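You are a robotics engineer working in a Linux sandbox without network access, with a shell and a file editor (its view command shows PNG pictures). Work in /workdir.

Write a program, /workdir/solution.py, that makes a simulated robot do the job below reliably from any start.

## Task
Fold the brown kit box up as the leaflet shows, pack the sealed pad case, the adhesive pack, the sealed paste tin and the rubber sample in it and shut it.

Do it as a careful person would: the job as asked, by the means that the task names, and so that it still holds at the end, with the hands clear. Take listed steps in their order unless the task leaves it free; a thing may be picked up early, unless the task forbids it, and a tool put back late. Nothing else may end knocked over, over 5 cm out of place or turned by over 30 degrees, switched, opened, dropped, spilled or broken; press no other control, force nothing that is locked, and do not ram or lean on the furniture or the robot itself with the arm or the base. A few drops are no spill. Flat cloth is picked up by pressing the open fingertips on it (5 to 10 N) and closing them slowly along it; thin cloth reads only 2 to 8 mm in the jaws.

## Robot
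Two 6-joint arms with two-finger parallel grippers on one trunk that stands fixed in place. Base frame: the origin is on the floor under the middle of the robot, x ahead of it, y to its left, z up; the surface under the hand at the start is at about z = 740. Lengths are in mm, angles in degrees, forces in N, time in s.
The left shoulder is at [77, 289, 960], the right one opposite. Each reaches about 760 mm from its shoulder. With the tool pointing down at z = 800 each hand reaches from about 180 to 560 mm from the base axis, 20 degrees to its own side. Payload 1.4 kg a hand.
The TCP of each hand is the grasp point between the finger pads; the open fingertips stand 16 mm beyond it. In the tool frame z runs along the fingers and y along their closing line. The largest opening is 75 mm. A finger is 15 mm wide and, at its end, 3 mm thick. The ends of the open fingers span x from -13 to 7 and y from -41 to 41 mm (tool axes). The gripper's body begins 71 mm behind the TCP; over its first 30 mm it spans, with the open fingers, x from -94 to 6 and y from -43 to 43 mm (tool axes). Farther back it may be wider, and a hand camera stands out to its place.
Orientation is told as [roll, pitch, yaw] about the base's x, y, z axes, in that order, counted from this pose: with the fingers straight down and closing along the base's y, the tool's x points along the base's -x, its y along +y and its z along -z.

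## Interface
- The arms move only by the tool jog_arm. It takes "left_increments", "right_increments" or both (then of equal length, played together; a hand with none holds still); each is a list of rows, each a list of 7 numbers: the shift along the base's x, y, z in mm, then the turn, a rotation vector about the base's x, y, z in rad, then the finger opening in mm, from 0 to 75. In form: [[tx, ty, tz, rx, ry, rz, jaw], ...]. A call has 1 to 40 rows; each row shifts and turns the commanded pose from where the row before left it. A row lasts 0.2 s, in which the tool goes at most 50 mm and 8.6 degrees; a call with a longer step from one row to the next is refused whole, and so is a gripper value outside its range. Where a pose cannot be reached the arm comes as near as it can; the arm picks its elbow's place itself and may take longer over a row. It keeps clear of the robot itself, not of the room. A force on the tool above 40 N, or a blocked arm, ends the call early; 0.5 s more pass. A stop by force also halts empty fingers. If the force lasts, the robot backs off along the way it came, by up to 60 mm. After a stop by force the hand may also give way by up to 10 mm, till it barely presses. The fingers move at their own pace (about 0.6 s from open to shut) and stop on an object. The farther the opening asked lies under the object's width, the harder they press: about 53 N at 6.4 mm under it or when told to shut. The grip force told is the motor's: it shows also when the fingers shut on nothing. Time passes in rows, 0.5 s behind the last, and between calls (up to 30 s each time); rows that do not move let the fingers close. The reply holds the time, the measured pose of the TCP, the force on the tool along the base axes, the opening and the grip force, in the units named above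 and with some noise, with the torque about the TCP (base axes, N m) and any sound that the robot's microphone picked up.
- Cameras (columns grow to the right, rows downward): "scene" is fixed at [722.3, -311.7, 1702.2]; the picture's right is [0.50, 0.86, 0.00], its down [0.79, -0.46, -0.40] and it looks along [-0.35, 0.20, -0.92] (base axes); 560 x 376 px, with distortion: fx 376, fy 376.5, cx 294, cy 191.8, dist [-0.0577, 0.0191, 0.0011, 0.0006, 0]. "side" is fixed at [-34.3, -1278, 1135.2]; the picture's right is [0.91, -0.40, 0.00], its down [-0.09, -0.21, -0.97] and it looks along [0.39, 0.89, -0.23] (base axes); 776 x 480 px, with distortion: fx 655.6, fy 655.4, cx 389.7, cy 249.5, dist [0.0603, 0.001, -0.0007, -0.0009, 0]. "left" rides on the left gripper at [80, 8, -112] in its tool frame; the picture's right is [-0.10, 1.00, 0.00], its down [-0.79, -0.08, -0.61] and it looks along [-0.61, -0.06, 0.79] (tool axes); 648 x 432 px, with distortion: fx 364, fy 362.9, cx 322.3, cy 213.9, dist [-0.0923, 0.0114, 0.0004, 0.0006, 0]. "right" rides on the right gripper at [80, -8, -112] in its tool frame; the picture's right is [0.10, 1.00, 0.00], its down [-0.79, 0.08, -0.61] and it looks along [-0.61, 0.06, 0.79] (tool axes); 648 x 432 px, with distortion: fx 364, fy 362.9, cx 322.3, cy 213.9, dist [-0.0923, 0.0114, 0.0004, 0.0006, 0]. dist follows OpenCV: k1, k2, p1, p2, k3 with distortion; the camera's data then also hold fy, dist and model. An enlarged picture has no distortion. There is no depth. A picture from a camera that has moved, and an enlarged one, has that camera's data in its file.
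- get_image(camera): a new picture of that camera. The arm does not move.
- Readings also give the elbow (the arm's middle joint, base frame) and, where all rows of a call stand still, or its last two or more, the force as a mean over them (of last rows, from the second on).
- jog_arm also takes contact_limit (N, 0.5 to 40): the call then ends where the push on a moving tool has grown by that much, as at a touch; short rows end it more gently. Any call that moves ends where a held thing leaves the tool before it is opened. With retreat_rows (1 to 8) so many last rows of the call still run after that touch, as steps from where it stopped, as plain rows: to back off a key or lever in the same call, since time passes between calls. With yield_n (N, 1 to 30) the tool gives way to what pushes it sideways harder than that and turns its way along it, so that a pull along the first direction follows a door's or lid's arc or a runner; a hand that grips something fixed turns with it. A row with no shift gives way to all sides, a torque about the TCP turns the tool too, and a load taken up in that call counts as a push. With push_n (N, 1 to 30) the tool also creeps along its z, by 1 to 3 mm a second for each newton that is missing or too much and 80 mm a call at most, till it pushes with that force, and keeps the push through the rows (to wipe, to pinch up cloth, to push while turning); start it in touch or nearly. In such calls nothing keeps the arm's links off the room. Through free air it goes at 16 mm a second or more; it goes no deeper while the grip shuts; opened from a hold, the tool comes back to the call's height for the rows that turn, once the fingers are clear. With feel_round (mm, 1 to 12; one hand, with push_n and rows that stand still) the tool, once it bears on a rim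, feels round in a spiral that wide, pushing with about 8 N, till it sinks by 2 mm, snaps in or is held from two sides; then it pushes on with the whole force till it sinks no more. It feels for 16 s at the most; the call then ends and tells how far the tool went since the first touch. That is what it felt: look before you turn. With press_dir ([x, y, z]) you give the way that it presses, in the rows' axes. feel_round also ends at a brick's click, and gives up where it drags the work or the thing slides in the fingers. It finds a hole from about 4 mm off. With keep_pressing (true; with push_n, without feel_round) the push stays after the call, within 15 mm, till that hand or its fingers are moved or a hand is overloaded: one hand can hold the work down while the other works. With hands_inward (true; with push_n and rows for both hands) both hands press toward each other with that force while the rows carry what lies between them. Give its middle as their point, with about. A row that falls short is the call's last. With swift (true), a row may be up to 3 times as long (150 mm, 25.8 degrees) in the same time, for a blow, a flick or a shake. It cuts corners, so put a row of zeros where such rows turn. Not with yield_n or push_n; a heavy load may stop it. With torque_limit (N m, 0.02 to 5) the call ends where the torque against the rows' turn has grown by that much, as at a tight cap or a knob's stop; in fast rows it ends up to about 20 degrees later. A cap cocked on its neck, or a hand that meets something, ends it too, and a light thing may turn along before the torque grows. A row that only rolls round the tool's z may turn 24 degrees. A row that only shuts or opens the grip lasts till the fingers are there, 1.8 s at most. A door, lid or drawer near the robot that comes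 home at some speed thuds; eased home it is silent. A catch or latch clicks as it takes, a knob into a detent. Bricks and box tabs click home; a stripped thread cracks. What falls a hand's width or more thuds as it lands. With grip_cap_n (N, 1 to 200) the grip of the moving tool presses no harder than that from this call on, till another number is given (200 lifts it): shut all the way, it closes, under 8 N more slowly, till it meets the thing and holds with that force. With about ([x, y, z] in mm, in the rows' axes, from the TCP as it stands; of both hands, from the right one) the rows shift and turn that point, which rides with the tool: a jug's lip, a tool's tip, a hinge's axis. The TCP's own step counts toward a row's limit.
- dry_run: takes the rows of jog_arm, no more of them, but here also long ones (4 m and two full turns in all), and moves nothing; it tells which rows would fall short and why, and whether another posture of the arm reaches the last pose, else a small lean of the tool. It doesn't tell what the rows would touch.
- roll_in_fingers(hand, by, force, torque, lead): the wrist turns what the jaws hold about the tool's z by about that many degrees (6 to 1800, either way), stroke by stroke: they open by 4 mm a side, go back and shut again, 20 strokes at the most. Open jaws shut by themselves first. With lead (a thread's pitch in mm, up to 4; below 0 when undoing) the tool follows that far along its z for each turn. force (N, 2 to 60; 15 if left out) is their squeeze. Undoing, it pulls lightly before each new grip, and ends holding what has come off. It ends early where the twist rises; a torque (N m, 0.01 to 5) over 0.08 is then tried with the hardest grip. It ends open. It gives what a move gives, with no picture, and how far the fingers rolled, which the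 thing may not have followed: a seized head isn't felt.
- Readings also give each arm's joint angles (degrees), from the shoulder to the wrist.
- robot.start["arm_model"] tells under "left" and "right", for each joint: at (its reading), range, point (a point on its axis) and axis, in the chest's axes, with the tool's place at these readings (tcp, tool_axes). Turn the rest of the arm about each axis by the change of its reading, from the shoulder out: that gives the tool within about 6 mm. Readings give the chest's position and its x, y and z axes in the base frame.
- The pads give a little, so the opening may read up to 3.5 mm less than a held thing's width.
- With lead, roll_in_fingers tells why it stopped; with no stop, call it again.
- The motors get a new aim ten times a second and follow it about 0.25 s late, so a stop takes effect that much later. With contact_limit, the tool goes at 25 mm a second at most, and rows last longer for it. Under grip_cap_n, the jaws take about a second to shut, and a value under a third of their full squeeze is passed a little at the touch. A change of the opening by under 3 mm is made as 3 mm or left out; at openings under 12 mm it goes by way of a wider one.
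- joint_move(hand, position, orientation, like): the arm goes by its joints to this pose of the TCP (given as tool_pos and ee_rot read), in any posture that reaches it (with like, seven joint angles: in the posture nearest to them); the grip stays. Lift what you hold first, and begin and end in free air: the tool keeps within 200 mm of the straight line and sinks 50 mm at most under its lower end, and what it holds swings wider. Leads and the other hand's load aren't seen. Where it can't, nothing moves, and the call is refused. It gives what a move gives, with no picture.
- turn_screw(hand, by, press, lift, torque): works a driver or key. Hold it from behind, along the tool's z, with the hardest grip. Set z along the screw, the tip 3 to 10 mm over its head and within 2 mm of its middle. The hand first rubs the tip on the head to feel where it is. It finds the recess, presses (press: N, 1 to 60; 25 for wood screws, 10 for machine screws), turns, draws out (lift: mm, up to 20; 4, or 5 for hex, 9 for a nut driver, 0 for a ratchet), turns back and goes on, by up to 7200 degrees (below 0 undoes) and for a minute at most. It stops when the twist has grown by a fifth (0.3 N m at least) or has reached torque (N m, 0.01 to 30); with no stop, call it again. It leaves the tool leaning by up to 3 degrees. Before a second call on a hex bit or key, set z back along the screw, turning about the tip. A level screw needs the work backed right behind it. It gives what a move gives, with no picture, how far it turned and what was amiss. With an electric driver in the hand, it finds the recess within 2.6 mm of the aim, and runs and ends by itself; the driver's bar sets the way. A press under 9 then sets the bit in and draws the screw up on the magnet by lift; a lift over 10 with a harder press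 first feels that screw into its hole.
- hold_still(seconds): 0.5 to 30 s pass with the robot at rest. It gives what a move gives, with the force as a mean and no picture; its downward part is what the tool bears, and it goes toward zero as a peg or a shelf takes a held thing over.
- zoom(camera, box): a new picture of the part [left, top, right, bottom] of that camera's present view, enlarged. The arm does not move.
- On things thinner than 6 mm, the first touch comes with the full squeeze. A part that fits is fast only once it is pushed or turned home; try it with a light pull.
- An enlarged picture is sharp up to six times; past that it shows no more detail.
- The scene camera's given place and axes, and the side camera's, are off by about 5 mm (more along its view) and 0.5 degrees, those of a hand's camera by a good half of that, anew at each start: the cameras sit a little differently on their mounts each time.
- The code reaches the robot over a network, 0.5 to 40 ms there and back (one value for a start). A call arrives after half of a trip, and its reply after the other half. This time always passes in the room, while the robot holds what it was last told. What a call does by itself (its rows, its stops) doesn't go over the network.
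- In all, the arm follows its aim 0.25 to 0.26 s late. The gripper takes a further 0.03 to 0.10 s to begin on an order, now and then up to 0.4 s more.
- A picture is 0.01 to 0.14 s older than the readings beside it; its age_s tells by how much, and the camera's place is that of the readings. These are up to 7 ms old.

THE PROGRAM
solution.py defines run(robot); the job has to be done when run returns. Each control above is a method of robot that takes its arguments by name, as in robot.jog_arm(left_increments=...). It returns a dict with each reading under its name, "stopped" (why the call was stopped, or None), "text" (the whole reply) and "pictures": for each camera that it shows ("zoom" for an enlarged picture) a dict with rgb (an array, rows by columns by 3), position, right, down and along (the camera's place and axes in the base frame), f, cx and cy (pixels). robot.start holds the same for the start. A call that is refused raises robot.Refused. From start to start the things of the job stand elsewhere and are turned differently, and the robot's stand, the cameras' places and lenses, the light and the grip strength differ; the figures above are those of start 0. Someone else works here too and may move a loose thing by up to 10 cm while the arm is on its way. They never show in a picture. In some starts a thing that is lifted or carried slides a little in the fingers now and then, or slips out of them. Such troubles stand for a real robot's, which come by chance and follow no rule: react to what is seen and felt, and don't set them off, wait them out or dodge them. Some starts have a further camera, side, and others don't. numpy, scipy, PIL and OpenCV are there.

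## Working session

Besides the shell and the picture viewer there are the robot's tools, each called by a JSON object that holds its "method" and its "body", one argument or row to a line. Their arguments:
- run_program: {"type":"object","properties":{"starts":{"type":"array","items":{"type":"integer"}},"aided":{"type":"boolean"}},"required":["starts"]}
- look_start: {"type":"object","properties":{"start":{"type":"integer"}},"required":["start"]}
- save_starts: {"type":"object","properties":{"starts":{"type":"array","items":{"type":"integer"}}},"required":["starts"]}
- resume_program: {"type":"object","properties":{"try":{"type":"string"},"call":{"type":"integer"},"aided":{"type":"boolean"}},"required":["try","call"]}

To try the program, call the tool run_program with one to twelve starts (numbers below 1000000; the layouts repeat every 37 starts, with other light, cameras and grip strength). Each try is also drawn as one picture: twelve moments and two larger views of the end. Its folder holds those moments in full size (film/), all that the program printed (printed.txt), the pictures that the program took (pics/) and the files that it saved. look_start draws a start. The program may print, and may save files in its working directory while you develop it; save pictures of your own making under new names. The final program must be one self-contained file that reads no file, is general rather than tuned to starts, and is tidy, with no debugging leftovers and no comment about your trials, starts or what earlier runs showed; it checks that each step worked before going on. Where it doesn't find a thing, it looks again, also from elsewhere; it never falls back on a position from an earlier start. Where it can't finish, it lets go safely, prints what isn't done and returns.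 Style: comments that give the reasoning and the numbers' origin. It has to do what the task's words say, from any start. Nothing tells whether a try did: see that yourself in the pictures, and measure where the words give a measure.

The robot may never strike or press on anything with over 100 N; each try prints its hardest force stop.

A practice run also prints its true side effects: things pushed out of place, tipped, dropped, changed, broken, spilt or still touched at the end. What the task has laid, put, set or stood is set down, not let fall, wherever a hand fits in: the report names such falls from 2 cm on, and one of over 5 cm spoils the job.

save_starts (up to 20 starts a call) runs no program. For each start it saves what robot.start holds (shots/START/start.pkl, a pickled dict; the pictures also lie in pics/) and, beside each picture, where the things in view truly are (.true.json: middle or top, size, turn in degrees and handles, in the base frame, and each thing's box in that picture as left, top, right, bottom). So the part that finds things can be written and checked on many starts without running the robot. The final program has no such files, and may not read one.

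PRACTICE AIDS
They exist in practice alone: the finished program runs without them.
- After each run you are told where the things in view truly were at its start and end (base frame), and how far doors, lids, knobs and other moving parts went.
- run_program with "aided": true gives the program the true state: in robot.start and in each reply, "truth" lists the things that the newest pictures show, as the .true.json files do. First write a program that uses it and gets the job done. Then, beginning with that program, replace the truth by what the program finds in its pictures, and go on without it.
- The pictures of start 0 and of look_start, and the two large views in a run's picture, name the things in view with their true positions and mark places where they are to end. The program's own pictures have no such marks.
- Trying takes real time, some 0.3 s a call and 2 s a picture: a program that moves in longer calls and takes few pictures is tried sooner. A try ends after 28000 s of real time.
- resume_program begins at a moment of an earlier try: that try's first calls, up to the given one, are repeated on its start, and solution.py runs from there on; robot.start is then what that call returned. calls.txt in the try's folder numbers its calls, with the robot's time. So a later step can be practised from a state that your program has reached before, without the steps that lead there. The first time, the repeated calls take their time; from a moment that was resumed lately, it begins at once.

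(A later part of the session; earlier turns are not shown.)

{"method": "run_program", "body": {
  "starts": [6],
  "aided": true
}}

```text
start 6: the program ran to its end; ended at 2 s after 6 calls; force stops 0; side effects: none; picture: runs/003_start6/film.png
truly, at the start (base frame, mm): brown kit box middle [435.0, -67.0, 741.0], turned 166.0 degrees; sealed pad case middle [502.0, 233.0, 749.0], turned -55.0 degrees; brown kit box inside top [434.0, -69.0, 743.0], turned 166.0 degrees; adhesive pack middle [631.0, 197.0, 750.0], turned 160.0 degrees; sealed paste tin middle [605.0, 276.0, 749.0], turned -88.0 degrees; rubber sample middle [396.0, 252.0, 749.0], turned -115.0 degrees; brown kit box right side middle [320.0, -38.0, 741.0], turned to -0.0 degrees (shut 90.0, open 0.0); brown kit box right front ear middle [348.0, 71.0, 741.0], turned to -0.0 degrees (shut 90.0, open 0.0); brown kit box right back ear middle [293.0, -147.0, 741.0], turned to 0.0 degrees (shut 90.0, open 0.0); brown kit box front wall middle [463.0, 43.0, 741.0], turned to -0.0 degrees (shut 90.0, open 0.0); brown kit box inner wall middle [477.0, 100.0, 741.0], turned to -0.0 degrees (shut 90.0, open 0.0); brown kit box back wall middle [407.0, -177.0, 741.0], turned to -0.0 degrees (shut 90.0, open 0.0); brown kit box wall top middle [470.0, 72.0, 741.0], turned to -0.0 degrees (shut 90.0, open 0.0); brown kit box right lid wing middle [275.0, -258.0, 741.0], turned to 0.0 degrees (shut 90.0, open 0.0); brown kit box lid middle [380.0, -281.0, 741.0], turned to -0.0 degrees (shut 90.0, open 0.0); brown kit box left side middle [549.0, -96.0, 741.0], turned to 0.0 degrees (shut 90.0, open 0.0)
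truly, at the end (base frame, mm): brown kit box middle [435.0, -67.0, 741.0], turned 166.0 degrees; sealed pad case middle [502.0, 233.0, 749.0], turned -55.0 degrees; brown kit box inside top [434.0, -69.0, 743.0], turned 166.0 degrees; adhesive pack middle [631.0, 197.0, 750.0], turned 160.0 degrees; sealed paste tin middle [605.0, 276.0, 749.0], turned -88.0 degrees; rubber sample middle [396.0, 252.0, 749.0], turned -115.0 degrees; brown kit box right back ear middle [293.0, -147.0, 741.0], turned to 0.0 degrees (shut 90.0, open 0.0); brown kit box right front ear middle [348.0, 71.0, 741.0], turned to -0.0 degrees (shut 90.0, open 0.0); brown kit box right lid wing middle [275.0, -258.0, 741.0], turned to 0.0 degrees (shut 90.0, open 0.0); brown kit box inner wall middle [477.0, 100.0, 741.0], turned to -0.0 degrees (shut 90.0, open 0.0); brown kit box back wall middle [407.0, -177.0, 741.0], turned to -0.0 degrees (shut 90.0, open 0.0); brown kit box right side middle [320.0, -38.0, 741.0], turned to -0.0 degrees (shut 90.0, open 0.0); brown kit box lid middle [380.0, -281.0, 741.0], turned to -0.0 degrees (shut 90.0, open 0.0); brown kit box wall top middle [470.0, 72.0, 741.0], turned to -0.0 degrees (shut 90.0, open 0.0); brown kit box front wall middle [463.0, 43.0, 741.0], turned to -0.0 degrees (shut 90.0, open 0.0); brown kit box lid flap middle [355.0, -382.0, 741.0], turned to 0.0 degrees (shut 90.0, open 0.0)
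truly, parts that move: brown kit box right side turns from 90 (shut) to 0 (open) degrees: -0 at the start, -0 to -0 on the way, -0 at the end; brown kit box right front ear turns from 90 (shut) to 0 (open) degrees: -0 at the start, -0 to -0 on the way, -0 at the end; brown kit box right back ear turns from 90 (shut) to 0 (open) degrees: 0 at the start, 0 to 0 on the way, 0 at the end; brown kit box front wall turns from 90 (shut) to 0 (open) degrees: -0 at the start, -0 to -0 on the way, -0 at the end; brown kit box inner wall turns from 90 (shut) to 0 (open) degrees: -0 at the start, -0 to -0 on the way, -0 at the end; brown kit box back wall turns from 90 (shut) to 0 (open) degrees: -0 at the start, -0 to -0 on the way, -0 at the end; brown kit box wall top turns from 90 (shut) to 0 (open) degrees: -0 at the start, -0 to -0 on the way, -0 at the end; brown kit box right lid wing turns from 90 (shut) to 0 (open) degrees: 0 at the start, 0 to 0 on the way, 0 at the end
2.31 times; it has an f, cx and cy of its own
time_s: 1.9
left_tool_pos: [333.3, 291.3, 950.2]
left_ee_rot: [-0.5, -0.4, -0.4]
left_contact_force: [0.4, 1.1, 0.7]
left_ft_torque: [-0.05, -0.05, -0.01]
left_finger_gap: 75.0
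left_grip_force: 0.0
left_joint angles: [1.4, 9.8, 0.0, 100.6, 69.1, 89.5, 1.0]
left_elbow: [125.1, 298.0, 1219.9]
right_tool_pos: [275.8, -177.8, 1034.1]
right_ee_rot: [0.7, -0.6, -0.3]
right_contact_force: [3.7, 3.0, 2.7]
right_ft_torque: [0.02, -0.08, -0.06]
right_finger_gap: 75.0
right_grip_force: 0.1
right_joint angles: [24.9, 3.6, 0.0, 88.4, 87.2, 89.6, 25.2]
right_elbow: [92.9, -285.0, 1223.0]
right hand out of reach, approached as far as the arm can: row 6 (row 6: joint 4 at its end (1 is at the shoulder); short by 16.0 mm and 0.0 degrees)
right joints allow a turn about the tool's z of: [80.0, -130.0]
chest position: [-0.1, 0.0, 960.2]
chest axes: [[1.0, 0.0, 0.0], [0.0, 1.0, 0.0], [0.0, 0.0, 1.0]]
dict_keys(['stopped', 'text', 'time_s', 'left_tool_pos', 'left_ee_rot', 'left_contact_force', 'left_ft_torque', 'left_finger_gap', 'left_grip_force', 'left_joint angles', 'left_elbow', 'right_tool_pos', 'right_ee_rot', 'right_contact_force', 'right_ft_torque', 'right_finger_gap', 'right_grip_force', 'right_joint angles', 'right_elbow', 'right hand out of reach, approached as far as the arm can', "right joints allow a turn about the tool's z of", 'chest position', 'chest axes', 'truth', 'pictures']) dict_keys([])
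taken
```

```bash
cd /workdir; ls runs/003_start6 runs/003_start6/*/; cat runs/003_start6/calls.txt | cut -c1-200
```

```text
runs/003_start6:
calls.txt
film
film.png
pics
printed.txt
solution.py

runs/003_start6/film/:
00_0s.png
01_0s.png
02_0s.png
03_0s.png
04_0s.png
05_0s.png
06_2s.png
07_2s.png
08_2s.png
09_2s.png
10_2s.png
11_2s.png

runs/003_start6/pics/:
000_left.json
000_left.png
000_right.json
000_right.png
000_scene.json
000_scene.png
000_side.json
000_side.png
001_zoom.json
001_zoom.png
002_zoom.json
002_zoom.png
003_zoom.json
003_zoom.png
005_zoom.json
005_zoom.png
006_side.json
006_side.png
1 0.1 s zoom
2 0.1 s zoom
3 0.1 s zoom
4 1.9 s jog_arm
5 1.9 s zoom
6 1.9 s get_image
```

View /workdir/runs/003_start6/pics/001_zoom.png

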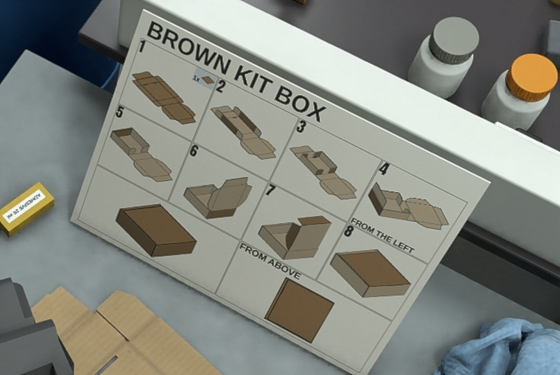

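View /workdir/runs/003_start6/pics/002_zoom.png

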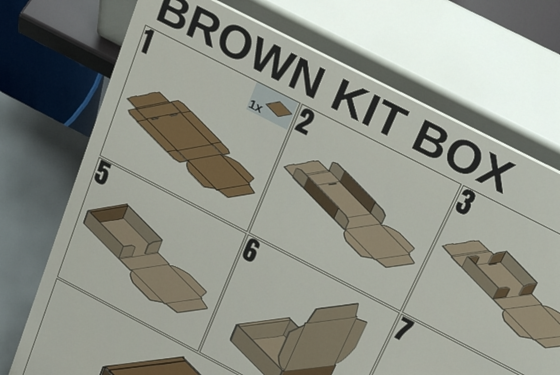

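View /workdir/runs/003_start6/pics/003_zoom.png

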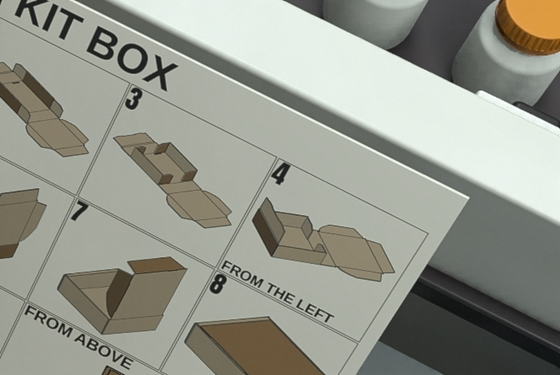

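View /workdir/runs/003_start6/film.png

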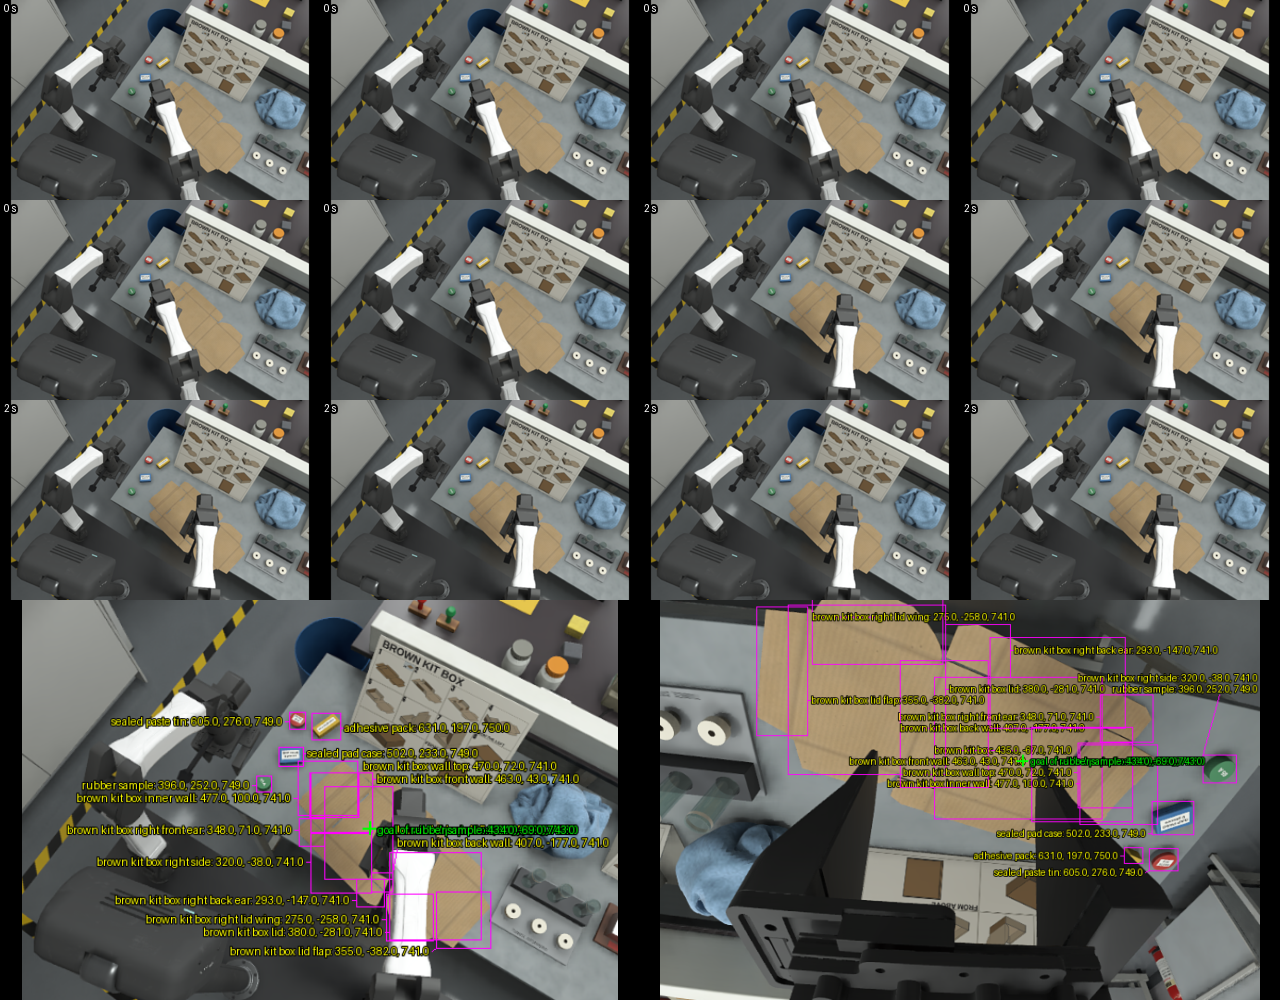

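```bash
cd /workdir; cat > solution.py <<'E'
import numpy as np, cv2
def run(robot):
    # step centres in the first zoom picture -> scene pixels
    cs=[(165,97),(243,130),(322,172),(410,205),(143,155),(217,197),(295,237),(372,275)]
    ims=[]
    for (u,v) in cs:
        x=395+(u-280)/2.31; y=110+(v-188)/2.31
        r=robot.zoom(camera='scene',box=[x-30,y-20,x+30,y+20])
        ims.append(r['pictures']['zoom']['rgb'])
    print([i.shape for i in ims])
    m=np.vstack([np.hstack(ims[0:3]),np.hstack(ims[3:6]),np.hstack(ims[6:8]+[ims[0]*0])])
    cv2.imwrite('leaf.png',m[...,::-1])
E
```

```text
(no output)
```

{"method": "run_program", "body": {
  "starts": [6]
}}

```text
start 6: the program ran to its end; ended at 0 s after 8 calls; force stops 0; side effects: none; picture: runs/004_start6/film.png
truly, at the start (base frame, mm): brown kit box middle [435.0, -67.0, 741.0], turned 166.0 degrees; sealed pad case middle [502.0, 233.0, 749.0], turned -55.0 degrees; brown kit box inside top [434.0, -69.0, 743.0], turned 166.0 degrees; adhesive pack middle [631.0, 197.0, 750.0], turned 160.0 degrees; sealed paste tin middle [605.0, 276.0, 749.0], turned -88.0 degrees; rubber sample middle [396.0, 252.0, 749.0], turned -115.0 degrees; brown kit box right side middle [320.0, -38.0, 741.0], turned to -0.0 degrees (shut 90.0, open 0.0); brown kit box right front ear middle [348.0, 71.0, 741.0], turned to -0.0 degrees (shut 90.0, open 0.0); brown kit box right back ear middle [293.0, -147.0, 741.0], turned to 0.0 degrees (shut 90.0, open 0.0); brown kit box front wall middle [463.0, 43.0, 741.0], turned to -0.0 degrees (shut 90.0, open 0.0); brown kit box inner wall middle [477.0, 100.0, 741.0], turned to -0.0 degrees (shut 90.0, open 0.0); brown kit box back wall middle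 [407.0, -177.0, 741.0], turned to -0.0 degrees (shut 90.0, open 0.0); brown kit box wall top middle [470.0, 72.0, 741.0], turned to -0.0 degrees (shut 90.0, open 0.0); brown kit box right lid wing middle [275.0, -258.0, 741.0], turned to 0.0 degrees (shut 90.0, open 0.0); brown kit box lid middle [380.0, -281.0, 741.0], turned to -0.0 degrees (shut 90.0, open 0.0); brown kit box left side middle [549.0, -96.0, 741.0], turned to 0.0 degrees (shut 90.0, open 0.0)
truly, at the end (base frame, mm): brown kit box middle [435.0, -67.0, 741.0], turned 166.0 degrees; sealed pad case middle [502.0, 233.0, 749.0], turned -55.0 degrees; brown kit box inside top [434.0, -69.0, 743.0], turned 166.0 degrees; adhesive pack middle [631.0, 197.0, 750.0], turned 160.0 degrees; sealed paste tin middle [605.0, 276.0, 749.0], turned -88.0 degrees; rubber sample middle [396.0, 252.0, 749.0], turned -115.0 degrees; brown kit box right side middle [320.0, -38.0, 741.0], turned to -0.0 degrees (shut 90.0, open 0.0); brown kit box right front ear middle [348.0, 71.0, 741.0], turned to -0.0 degrees (shut 90.0, open 0.0); brown kit box right back ear middle [293.0, -147.0, 741.0], turned to 0.0 degrees (shut 90.0, open 0.0); brown kit box front wall middle [463.0, 43.0, 741.0], turned to -0.0 degrees (shut 90.0, open 0.0); brown kit box inner wall middle [477.0, 100.0, 741.0], turned to -0.0 degrees (shut 90.0, open 0.0); brown kit box back wall middle [407.0, -177.0, 741.0], turned to -0.0 degrees (shut 90.0, open 0.0); brown kit box wall top middle [470.0, 72.0, 741.0], turned to -0.0 degrees (shut 90.0, open 0.0); brown kit box right lid wing middle [275.0, -258.0, 741.0], turned to 0.0 degrees (shut 90.0, open 0.0); brown kit box lid middle [380.0, -281.0, 741.0], turned to -0.0 degrees (shut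 90.0, open 0.0); brown kit box left side middle [549.0, -96.0, 741.0], turned to 0.0 degrees (shut 90.0, open 0.0)
truly, parts that move: brown kit box right side turns from 90 (shut) to 0 (open) degrees: -0 at the start, -0 to -0 on the way, -0 at the end; brown kit box right front ear turns from 90 (shut) to 0 (open) degrees: -0 at the start, -0 to -0 on the way, -0 at the end; brown kit box right back ear turns from 90 (shut) to 0 (open) degrees: 0 at the start, 0 to 0 on the way, 0 at the end; brown kit box front wall turns from 90 (shut) to 0 (open) degrees: -0 at the start, -0 to -0 on the way, -0 at the end; brown kit box inner wall turns from 90 (shut) to 0 (open) degrees: -0 at the start, -0 to -0 on the way, -0 at the end; brown kit box back wall turns from 90 (shut) to 0 (open) degrees: -0 at the start, -0 to -0 on the way, -0 at the end; brown kit box wall top turns from 90 (shut) to 0 (open) degrees: -0 at the start, -0 to -0 on the way, -0 at the end; brown kit box right lid wing turns from 90 (shut) to 0 (open) degrees: 0 at the start, 0 to 0 on the way, 0 at the end
[(375, 560, 3), (375, 560, 3), (375, 560, 3), (375, 560, 3), (375, 560, 3), (375, 560, 3), (375, 560, 3), (375, 560, 3)]
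```

View /workdir/runs/004_start6/leaf.png

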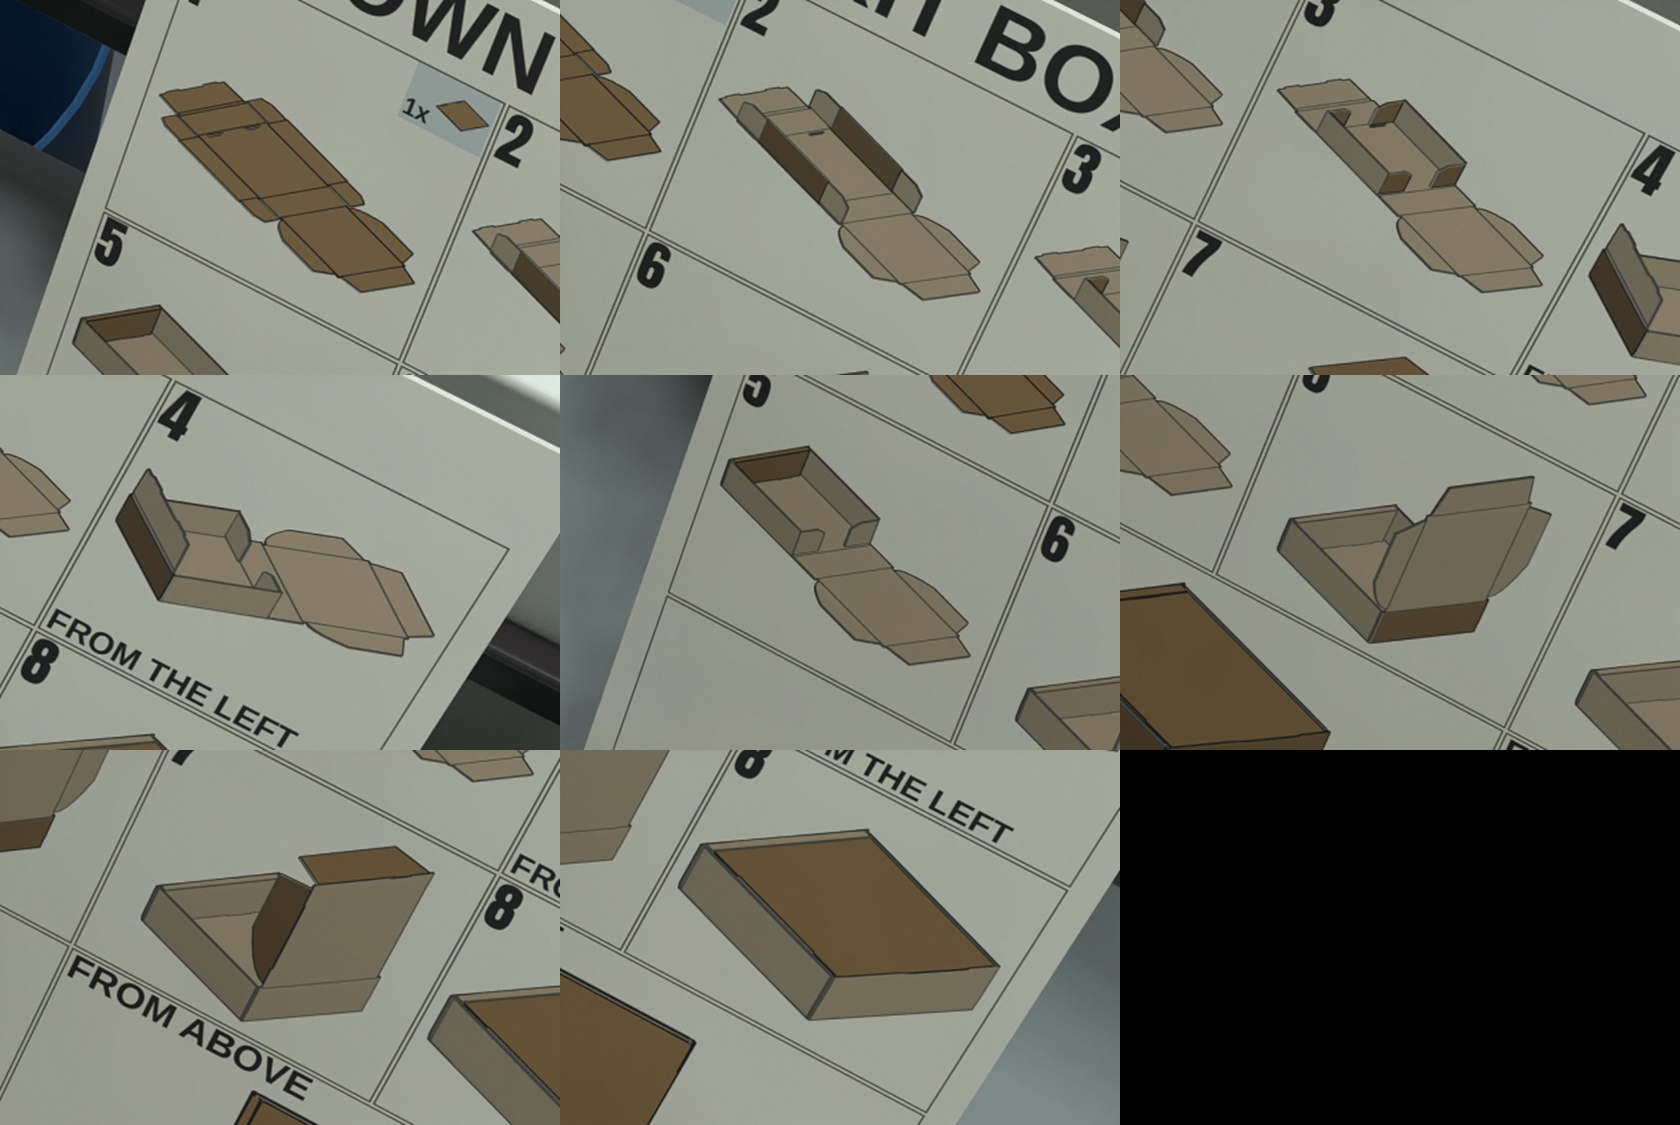

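```bash
cd /workdir; python3 - <<'E'
import pickle,json,glob,numpy as np,cv2
# all parts in the box frame
acc={}
for i in range(37):
    th={}
    for f in glob.glob(f'shots/{i}/pics/*.true.json'):
        for t in json.load(open(f))['things']: th[t['name']]=t
    b=th['brown kit box']; c=np.array(b['centre'])
    # yaw from front wall / lid pivots
    a=np.radians(b['yaw']+180)
    R=np.array([[np.cos(a),-np.sin(a),0],[np.sin(a),np.cos(a),0],[0,0,1]])
    for n,t in th.items():
        if 'pivot' in t:
            d=acc.setdefault(n,dict(c=[],p=[],a=[],h=[],so=t['shut_open']))
            d['c'].append(R.T@(np.array(t['centre'])-c)); d['p'].append(R.T@(np.array(t['pivot'])-c)); d['a'].append(R.T@np.array(t['axis']))
            if 'handles' in t: d['h'].append([R.T@(np.array(h)-c) for h in t['handles']])
np.set_printoptions(precision=1,suppress=True)
for n,d in sorted(acc.items()):
    print(n[14:].ljust(18),len(d['c']),'c',np.mean(d['c'],0),'p',np.mean(d['p'],0),'sd',np.std(d['p'],0),'a',np.mean(d['a'],0),'h',np.mean(d['h'],0) if d['h'] else '',d['so'])
E
```

```text
back wall          37 c [  -0.1 -113.4    0. ] p [ -0.  -86.7   0. ] sd [0.6 0.4 0. ] a [-1. -0.  0.] h  [90.0, 0.0]
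front wall         37 c [ -0.1 113.3   0. ] p [-0.1 86.4  0. ] sd [0.6 0.4 0. ] a [1. 0. 0.] h  [90.0, 0.0]
inner wall         34 c [ -0.2 172.5   0. ] p [ -0.2 146.3   0. ] sd [0.8 0.4 0. ] a [1. 0. 0.] h [[ -0.2 190.6   0. ]] [90.0, 0.0]
left back ear      18 c [ 117.8 -112.6    0. ] p [118.6 -83.4   0. ] sd [0.6 0.8 0. ] a [-1. -0.  0.] h [[ 107.4 -135.4    0. ]] [90.0, 0.0]
left front ear     21 c [117.8 112.7   0. ] p [118.7  83.3   0. ] sd [0.7 0.8 0.2] a [1. 0. 0.] h [[107.3 135.3   0. ]] [90.0, 0.0]
left side          35 c [118.1  -0.1   0. ] p [91.4 -0.1  0. ] sd [0.4 0.7 0. ] a [ 0. -1.  0.] h  [90.0, 0.0]
lid                15 c [  -0.6 -221.5    0. ] p [  -0.4 -139.8    0. ] sd [0.7 0.5 0. ] a [-1.  0.  0.] h  [90.0, 0.0]
lid flap           2 c [  -2.6 -324.7    0. ] p [  -2.2 -302.8    0. ] sd [0.4 0.2 0. ] a [-1.  0.  0.] h [[  -2.1 -340.     0. ]] [90.0, 0.0]
right back ear     37 c [-118.1 -112.6    0. ] p [-118.8  -83.3    0. ] sd [0.6 0.7 0. ] a [-1. -0.  0.] h [[-113.8 -135.3    0. ]] [90.0, 0.0]
right front ear    37 c [-118.2  112.4    0. ] p [-118.9   83.2    0. ] sd [0.5 0.7 0. ] a [1. 0. 0.] h [[-113.8  135.1    0. ]] [90.0, 0.0]
right lid wing     23 c [-107.7 -224.9    0. ] p [ -87.  -221.4    0. ] sd [1.2 0.6 0. ] a [-0.  1.  0.] h [[-124.1 -237.2    0. ]] [90.0, 0.0]
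right side         37 c [-118.2   -0.1    0. ] p [-91.5  -0.1   0. ] sd [0.4 0.6 0. ] a [-0.  1.  0.] h  [90.0, 0.0]
wall top           37 c [ -0. 143.   0.] p [ -0.1 139.5   0. ] sd [0.8 0.4 0.2] a [1. 0. 0.] h  [90.0, 0.0]
```

```bash
mkdir -p /workdir/dev; cd /workdir
cat > dev/lib0.py <<'E'
import numpy as np, cv2, time
from scipy.spatial.transform import Rotation as Rot
np.set_printoptions(precision=1,suppress=True,linewidth=200)
R0=np.diag([-1.,1.,-1.])
def rpy(a): return Rot.from_euler('xyz',a,degrees=True).as_matrix()@R0
def to_rpy(R): return Rot.from_matrix(R@R0.T).as_euler('xyz',degrees=True)
def rv(v): return Rot.from_rotvec(v).as_matrix()
def logR(R): return Rot.from_matrix(R).as_rotvec()
H=('left','right')
class Bot:
    def __init__(s,robot):
        s.r=robot; s.last=robot.start
        s.cp={h:s.pos(h) for h in H}; s.cR={h:s.rot(h) for h in H}; s.jaw={h:75. for h in H}
    def pos(s,h): return np.array(s.last[h+'_tool_pos'],float)
    def rot(s,h): return rpy(s.last[h+'_ee_rot'])
    def F(s,h): return np.array(s.last[h+'_contact_force'],float)
    def rows(s,h,p,R,jaw,n):
        d=(p-s.cp[h])/n; w=logR(R@s.cR[h].T)/n
        return [[*map(float,d),*map(float,w),float(jaw)]]*n
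    def go(s,speed=30,still=0,**kw):
        tg={h:kw.pop(h) for h in H if h in kw}
        n=1
        for h,t in list(tg.items()):
            p,R,j=(list(t)+[None,None])[:3]
            p=s.cp[h] if p is None else np.array(p,float); R=s.cR[h] if R is None else R; j=s.jaw[h] if j is None else j
            tg[h]=(p,R,j)
            n=max(n,int(np.ceil(np.linalg.norm(p-s.cp[h])/speed)),int(np.ceil(np.degrees(np.linalg.norm(logR(R@s.cR[h].T)))/7)))
        for h,(p,R,j) in tg.items():
            kw[h+'_increments']=s.rows(h,p,R,j,n)+[[0,0,0,0,0,0,float(j)]]*still
            s.cp[h],s.cR[h],s.jaw[h]=p,R,j
        s.last=s.r.jog_arm(**kw)
        return s.last
    def rep(s,h,tag=''):
        ex=[k for k in s.last if 'reach' in k]
        print(tag,h[0],'t',s.last['time_s'],'p',s.pos(h),'err',s.pos(h)-s.cp[h],'rerr',np.degrees(logR(s.rot(h)@s.cR[h].T)),'F',s.F(h),'gap',s.last[h+'_finger_gap'],s.last['stopped'] or '',ex or '')
def proj(pic,P):
    P=np.atleast_2d(P)-pic['position']
    x=P@pic['right']/(P@pic['along']); y=P@pic['down']/(P@pic['along'])
    if 'dist' in pic:
        k1,k2,p1,p2,k3=pic['dist']; r=x*x+y*y; g=1+k1*r+k2*r*r+k3*r**3
        x,y=x*g+2*p1*x*y+p2*(r+2*x*x), y*g+p1*(r+2*y*y)+2*p2*x*y
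    return np.stack([pic['f']*x+pic['cx'],pic.get('fy',pic['f'])*y+pic['cy']],-1)
def zoom_at(robot,cam,P,half):
    pic=robot.start['pictures'][cam]
    u,v=proj(pic,P)[0]; w=half*pic['f']/((np.array(P)-pic['position'])@pic['along'])
    a=pic['rgb'].shape[0]/pic['rgb'].shape[1]
    return robot.zoom(camera=cam,box=[float(u-w),float(v-w*a),float(u+w),float(v+w*a)])['pictures']['zoom']
E
cat > dev/e1.py <<'E'
def run(robot):
    import pickle
    b=Bot(robot); out=[]
    b.go(left=([250,350,950],)); b.rep('left')
    c=robot.start['pictures']['side']['position']
    P=np.array([380,-250,900.]); az=np.degrees(np.arctan2(*(P-c)[1::-1]))
    for yaw,jaw in [(az-90,75),(az-90,0),(az,0),(az,75)]:
        b.go(right=(P,rpy([0,0,yaw]),jaw),still=4); b.rep('right')
        z=zoom_at(robot,'side',P+[0,0,80],190); out.append((z,b.pos('right'),b.rot('right')))
        z=zoom_at(robot,'side',P+[0,0,25],75); out.append((z,b.pos('right'),b.rot('right')))
        z=robot.get_image(camera='right')['pictures']['right']; out.append((z,b.pos('right'),b.rot('right')))
    pickle.dump(out,open('o.pkl','wb'))
    for i in range(3):
        b.go(right=(None,),still=2); b.rep('right','still')
    for d in [[2,0,0]]*5+[[-2,0,0]]*6+[[0,0,2]]*5+[[0,0,-2]]*6+[[0,2,0]]*5+[[0,-2,0]]*6:
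        b.go(right=(b.cp['right']+d,),still=2); b.rep('right',str(d))
E
cat dev/lib0.py dev/e1.py > solution.py
```

```text
(no output)
```

{"method": "run_program", "body": {
  "starts": [0]
}}

```text
start 0: the program ran to its end; ended at 53 s after 53 calls; force stops 0; side effects: none; picture: runs/005_start0/film.png
truly, at the start (base frame, mm): brown kit box middle [434.0, -173.0, 741.0], turned -178.0 degrees; sealed pad case middle [630.0, 55.0, 749.0], turned 165.0 degrees; brown kit box inside top [434.0, -175.0, 743.0], turned -178.0 degrees; adhesive pack middle [535.0, 100.0, 750.0], turned -12.0 degrees; sealed paste tin middle [349.0, 86.0, 749.0], turned -170.0 degrees; rubber sample middle [425.0, 120.0, 749.0], turned 32.0 degrees; brown kit box right side middle [316.0, -178.0, 741.0], turned to 0.0 degrees (shut 90.0, open 0.0); brown kit box right back ear middle [321.0, -291.0, 741.0], turned to 0.0 degrees (shut 90.0, open 0.0); brown kit box right front ear middle [311.0, -66.0, 741.0], turned to -0.0 degrees (shut 90.0, open 0.0); brown kit box back wall middle [438.0, -286.0, 741.0], turned to -0.0 degrees (shut 90.0, open 0.0); brown kit box inner wall middle [426.0, -1.0, 741.0], turned to -0.0 degrees (shut 90.0, open 0.0); brown kit box front wall middle [429.0, -60.0, 741.0], turned to -0.0 degrees (shut 90.0, open 0.0); brown kit box wall top middle [428.0, -30.0, 741.0], turned to -0.0 degrees (shut 90.0, open 0.0); brown kit box left side middle [552.0, -168.0, 741.0], turned to 0.0 degrees (shut 90.0, open 0.0); brown kit box right lid wing middle [336.0, -402.0, 741.0], turned to 0.0 degrees (shut 90.0, open 0.0); brown kit box left back ear middle [556.0, -281.0, 741.0], turned to 0.0 degrees (shut 90.0, open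 0.0)
truly, at the end (base frame, mm): brown kit box middle [434.0, -173.0, 741.0], turned -178.0 degrees; sealed pad case middle [630.0, 55.0, 749.0], turned 165.0 degrees; brown kit box inside top [434.0, -175.0, 743.0], turned -178.0 degrees; adhesive pack middle [535.0, 100.0, 750.0], turned -12.0 degrees; sealed paste tin middle [349.0, 86.0, 749.0], turned -170.0 degrees; rubber sample middle [425.0, 120.0, 749.0], turned 32.0 degrees; brown kit box right back ear middle [321.0, -291.0, 741.0], turned to 0.0 degrees (shut 90.0, open 0.0); brown kit box back wall middle [438.0, -286.0, 741.0], turned to -0.0 degrees (shut 90.0, open 0.0); brown kit box right side middle [316.0, -178.0, 741.0], turned to 0.0 degrees (shut 90.0, open 0.0); brown kit box right lid wing middle [336.0, -402.0, 741.0], turned to 0.0 degrees (shut 90.0, open 0.0); brown kit box lid middle [443.0, -394.0, 741.0], turned to 0.0 degrees (shut 90.0, open 0.0); brown kit box left back ear middle [556.0, -281.0, 741.0], turned to 0.0 degrees (shut 90.0, open 0.0); brown kit box left side middle [552.0, -168.0, 741.0], turned to 0.0 degrees (shut 90.0, open 0.0); brown kit box right front ear middle [311.0, -66.0, 741.0], turned to -0.0 degrees (shut 90.0, open 0.0); brown kit box front wall middle [429.0, -60.0, 741.0], turned to -0.0 degrees (shut 90.0, open 0.0); brown kit box wall top middle [428.0, -30.0, 741.0], turned to -0.0 degrees (shut 90.0, open 0.0)
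truly, parts that move: brown kit box right side turns from 90 (shut) to 0 (open) degrees: 0 at the start, 0 to 0 on the way, 0 at the end; brown kit box right back ear turns from 90 (shut) to 0 (open) degrees: 0 at the start, 0 to 0 on the way, 0 at the end; brown kit box right front ear turns from 90 (shut) to 0 (open) degrees: -0 at the start, -0 to -0 on the way, -0 at the end; brown kit box back wall turns from 90 (shut) to 0 (open) degrees: -0 at the start, -0 to -0 on the way, -0 at the end; brown kit box inner wall turns from 90 (shut) to 0 (open) degrees: -0 at the start, -0 to -0 on the way, -0 at the end; brown kit box front wall turns from 90 (shut) to 0 (open) degrees: -0 at the start, -0 to -0 on the way, -0 at the end; brown kit box wall top turns from 90 (shut) to 0 (open) degrees: -0 at the start, -0 to -0 on the way, -0 at the end; brown kit box left side turns from 90 (shut) to 0 (open) degrees: 0 at the start, 0 to 0 on the way, 0 at the end
err [-0.2 -0.6 -5.4] rerr [ 0.1  0.9 -0.4] F [ 4.3  0.9 -0.3] gap 75.0  
[0, 0, 2] r t 30.3 p [ 378.2 -250.6  898.3] err [ 0.2 -0.6 -5.7] rerr [ 0.2  0.7 -0.3] F [ 3.9  0.6 -0.4] gap 75.0  
[0, 0, 2] r t 31.4 p [ 377.9 -250.6  898.4] err [-0.1 -0.6 -7.6] rerr [ 0.2  0.7 -0.3] F [ 2.6 -0.4 -0.2] gap 75.0  
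[0, 0, 2] r t 32.5 p [ 375.8 -250.9  899.9] err [-2.2 -0.9 -8.1] rerr [ 0.   1.1 -0.3] F [ 1.   0.4 -1.5] gap 75.0  
[0, 0, 2] r t 33.6 p [ 374.4 -251.3  900.2] err [-3.6 -1.3 -9.8] rerr [-0.1  1.4 -0.3] F [ 1.1 -1.4 -2.4] gap 75.0  
[0, 0, -2] r t 34.7 p [ 374.7 -251.2  900.2] err [-3.3 -1.2 -7.8] rerr [-0.   1.3 -0.3] F [ 2.5 -0.5 -2.1] gap 75.0  
[0, 0, -2] r t 35.9 p [ 375.1 -250.9  900.1] err [-2.9 -0.9 -5.9] rerr [-0.   1.2 -0.3] F [ 1.4 -0.9 -0.9] gap 75.0  
[0, 0, -2] r t 37.0 p [ 375.9 -250.9  900. ] err [-2.1 -0.9 -4. ] rerr [ 0.1  0.9 -0.3] F [2.1 0.  0. ] gap 75.0  
[0, 0, -2] r t 38.1 p [ 377.  -250.5  899.8] err [-1.  -0.5 -2.2] rerr [ 0.1  0.7 -0.3] F [3.  0.6 1. ] gap 75.0  
[0, 0, -2] r t 39.2 p [ 378.7 -250.3  899.4] err [ 0.7 -0.3 -0.6] rerr [ 0.2  0.3 -0.2] F [ 3.1 -0.3  0.5] gap 75.0  
[0, 0, -2] r t 40.3 p [ 378.4 -250.3  897.5] err [ 0.4 -0.3 -0.5] rerr [ 0.2  0.3 -0.2] F [4.3 0.9 1.8] gap 75.0  
[0, 2, 0] r t 41.4 p [ 378.3 -249.6  897.5] err [ 0.3 -1.6 -0.5] rerr [ 0.2  0.3 -0.1] F [ 2.2 -0.7  0.1] gap 75.0  
[0, 2, 0] r t 42.5 p [ 378.  -247.8  897.7] err [ 0.  -1.8 -0.3] rerr [0.2 0.3 0.2] F [ 2.2  0.4 -0.2] gap 75.0  
[0, 2, 0] r t 43.6 p [ 377.3 -245.3  897.3] err [-0.7 -1.3 -0.7] rerr [0.2 0.3 0.4] F [ 2.2 -0.3  0. ] gap 75.0  
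[0, 2, 0] r t 44.8 p [ 377.3 -244.3  897.6] err [-0.7 -2.3 -0.4] rerr [0.2 0.3 0.4] F [ 2.  -0.6  0.8] gap 75.0  
[0, 2, 0] r t 45.9 p [ 376.2 -241.4  897.4] err [-1.8 -1.4 -0.6] rerr [0.2 0.3 0.4] F [ 0.1 -0.6  0.4] gap 75.0  
[0, -2, 0] r t 47.0 p [ 376.2 -241.8  897.4] err [-1.8  0.2 -0.6] rerr [0.2 0.3 0.4] F [ 1.1  0.9 -0.2] gap 75.0  
[0, -2, 0] r t 48.1 p [ 376.4 -242.9  897.3] err [-1.6  1.1 -0.7] rerr [0.2 0.3 0.2] F [ 1.3  0.6 -0.1] gap 75.0  
[0, -2, 0] r t 49.2 p [ 376.7 -243.6  897.3] err [-1.3  2.4 -0.7] rerr [0.2 0.3 0.1] F [1.2 1.4 1. ] gap 75.0  
[0, -2, 0] r t 50.3 p [ 376.8 -244.6  897.2] err [-1.2  3.4 -0.8] rerr [ 0.2  0.3 -0. ] F [1.9 2.1 0.5] gap 75.0  
[0, -2, 0] r t 51.4 p [ 377.2 -246.7  897.4] err [-0.8  3.3 -0.6] rerr [ 0.2  0.3 -0. ] F [3.2 1.6 0.8] gap 75.0  
[0, -2, 0] r t 52.5 p [ 377.8 -248.9  897.4] err [-0.2  3.1 -0.6] rerr [ 0.2  0.3 -0. ] F [2.9 0.8 0.8] gap 75.0
```

```bash
cd /workdir; head -9 runs/005_start0/printed.txt; python3 - <<'E'
import pickle,sys,cv2,numpy as np
sys.path.insert(0,'dev'); from lib0 import *
o=pickle.load(open('runs/005_start0/o.pkl','rb'))
ims=[]
for k,(z,p,R) in enumerate(o):
    if k%3==2: continue
    im=(255*(z['rgb']/255.)**0.55).astype(np.uint8).copy()
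    for ax,c in zip(range(3),[(255,0,0),(0,255,0),(0,0,255)]):
        a=proj(z,[p,p+R[:,ax]*20]).astype(int); cv2.line(im,tuple(a[0]),tuple(a[1]),c,1)
    ims.append(im)
m=np.vstack([np.hstack(ims[i:i+2]) for i in (0,2,4,6)])
cv2.imwrite('/tmp/m.png',m[...,::-1])
E
```

```text
 l t 2.4 p [252.8 347.6 950.4] err [ 2.8 -2.4  0.4] rerr [0.6 0.3 2. ] F [4.  0.2 1.8] gap 75.0  
 r t 4.5 p [ 382.9 -249.3  906.9] err [2.9 0.7 6.9] rerr [ 0.4 -1.   0.9] F [0.1 0.9 1.1] gap 75.0  
 r t 6.5 p [ 382.1 -249.6  904.6] err [2.1 0.4 4.6] rerr [ 0.3 -0.8  0.9] F [1.4 1.  1.4] gap 0.0  
 r t 10.4 p [ 380.7 -251.3  896.1] err [ 0.7 -1.3 -3.9] rerr [ 0.1  1.  -1. ] F [5.1 0.7 0.4] gap 0.0  
 r t 12.4 p [ 380.4 -250.8  895.8] err [ 0.4 -0.8 -4.2] rerr [ 0.1  0.9 -0.7] F [ 4.8  1.9 -0.5] gap 75.0  
still r t 13.6 p [ 380.3 -250.8  895.8] err [ 0.3 -0.8 -4.2] rerr [ 0.1  0.9 -0.7] F [ 5.  -0.1  0. ] gap 75.0  
still r t 14.7 p [ 380.2 -250.8  895.8] err [ 0.2 -0.8 -4.2] rerr [ 0.1  0.9 -0.7] F [4.9 1.4 0.6] gap 75.0  
still r t 15.8 p [ 380.1 -251.   895.6] err [ 0.1 -1.  -4.4] rerr [ 0.1  0.9 -0.7] F [4.6 1.3 0.5] gap 75.0  
[2, 0, 0] r t 16.9 p [ 380.  -251.   895.5] err [-2.  -1.  -4.5] rerr [ 0.1  0.9 -0.7] F [ 2.7 -0.7 -0.9] gap 75.0  
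```

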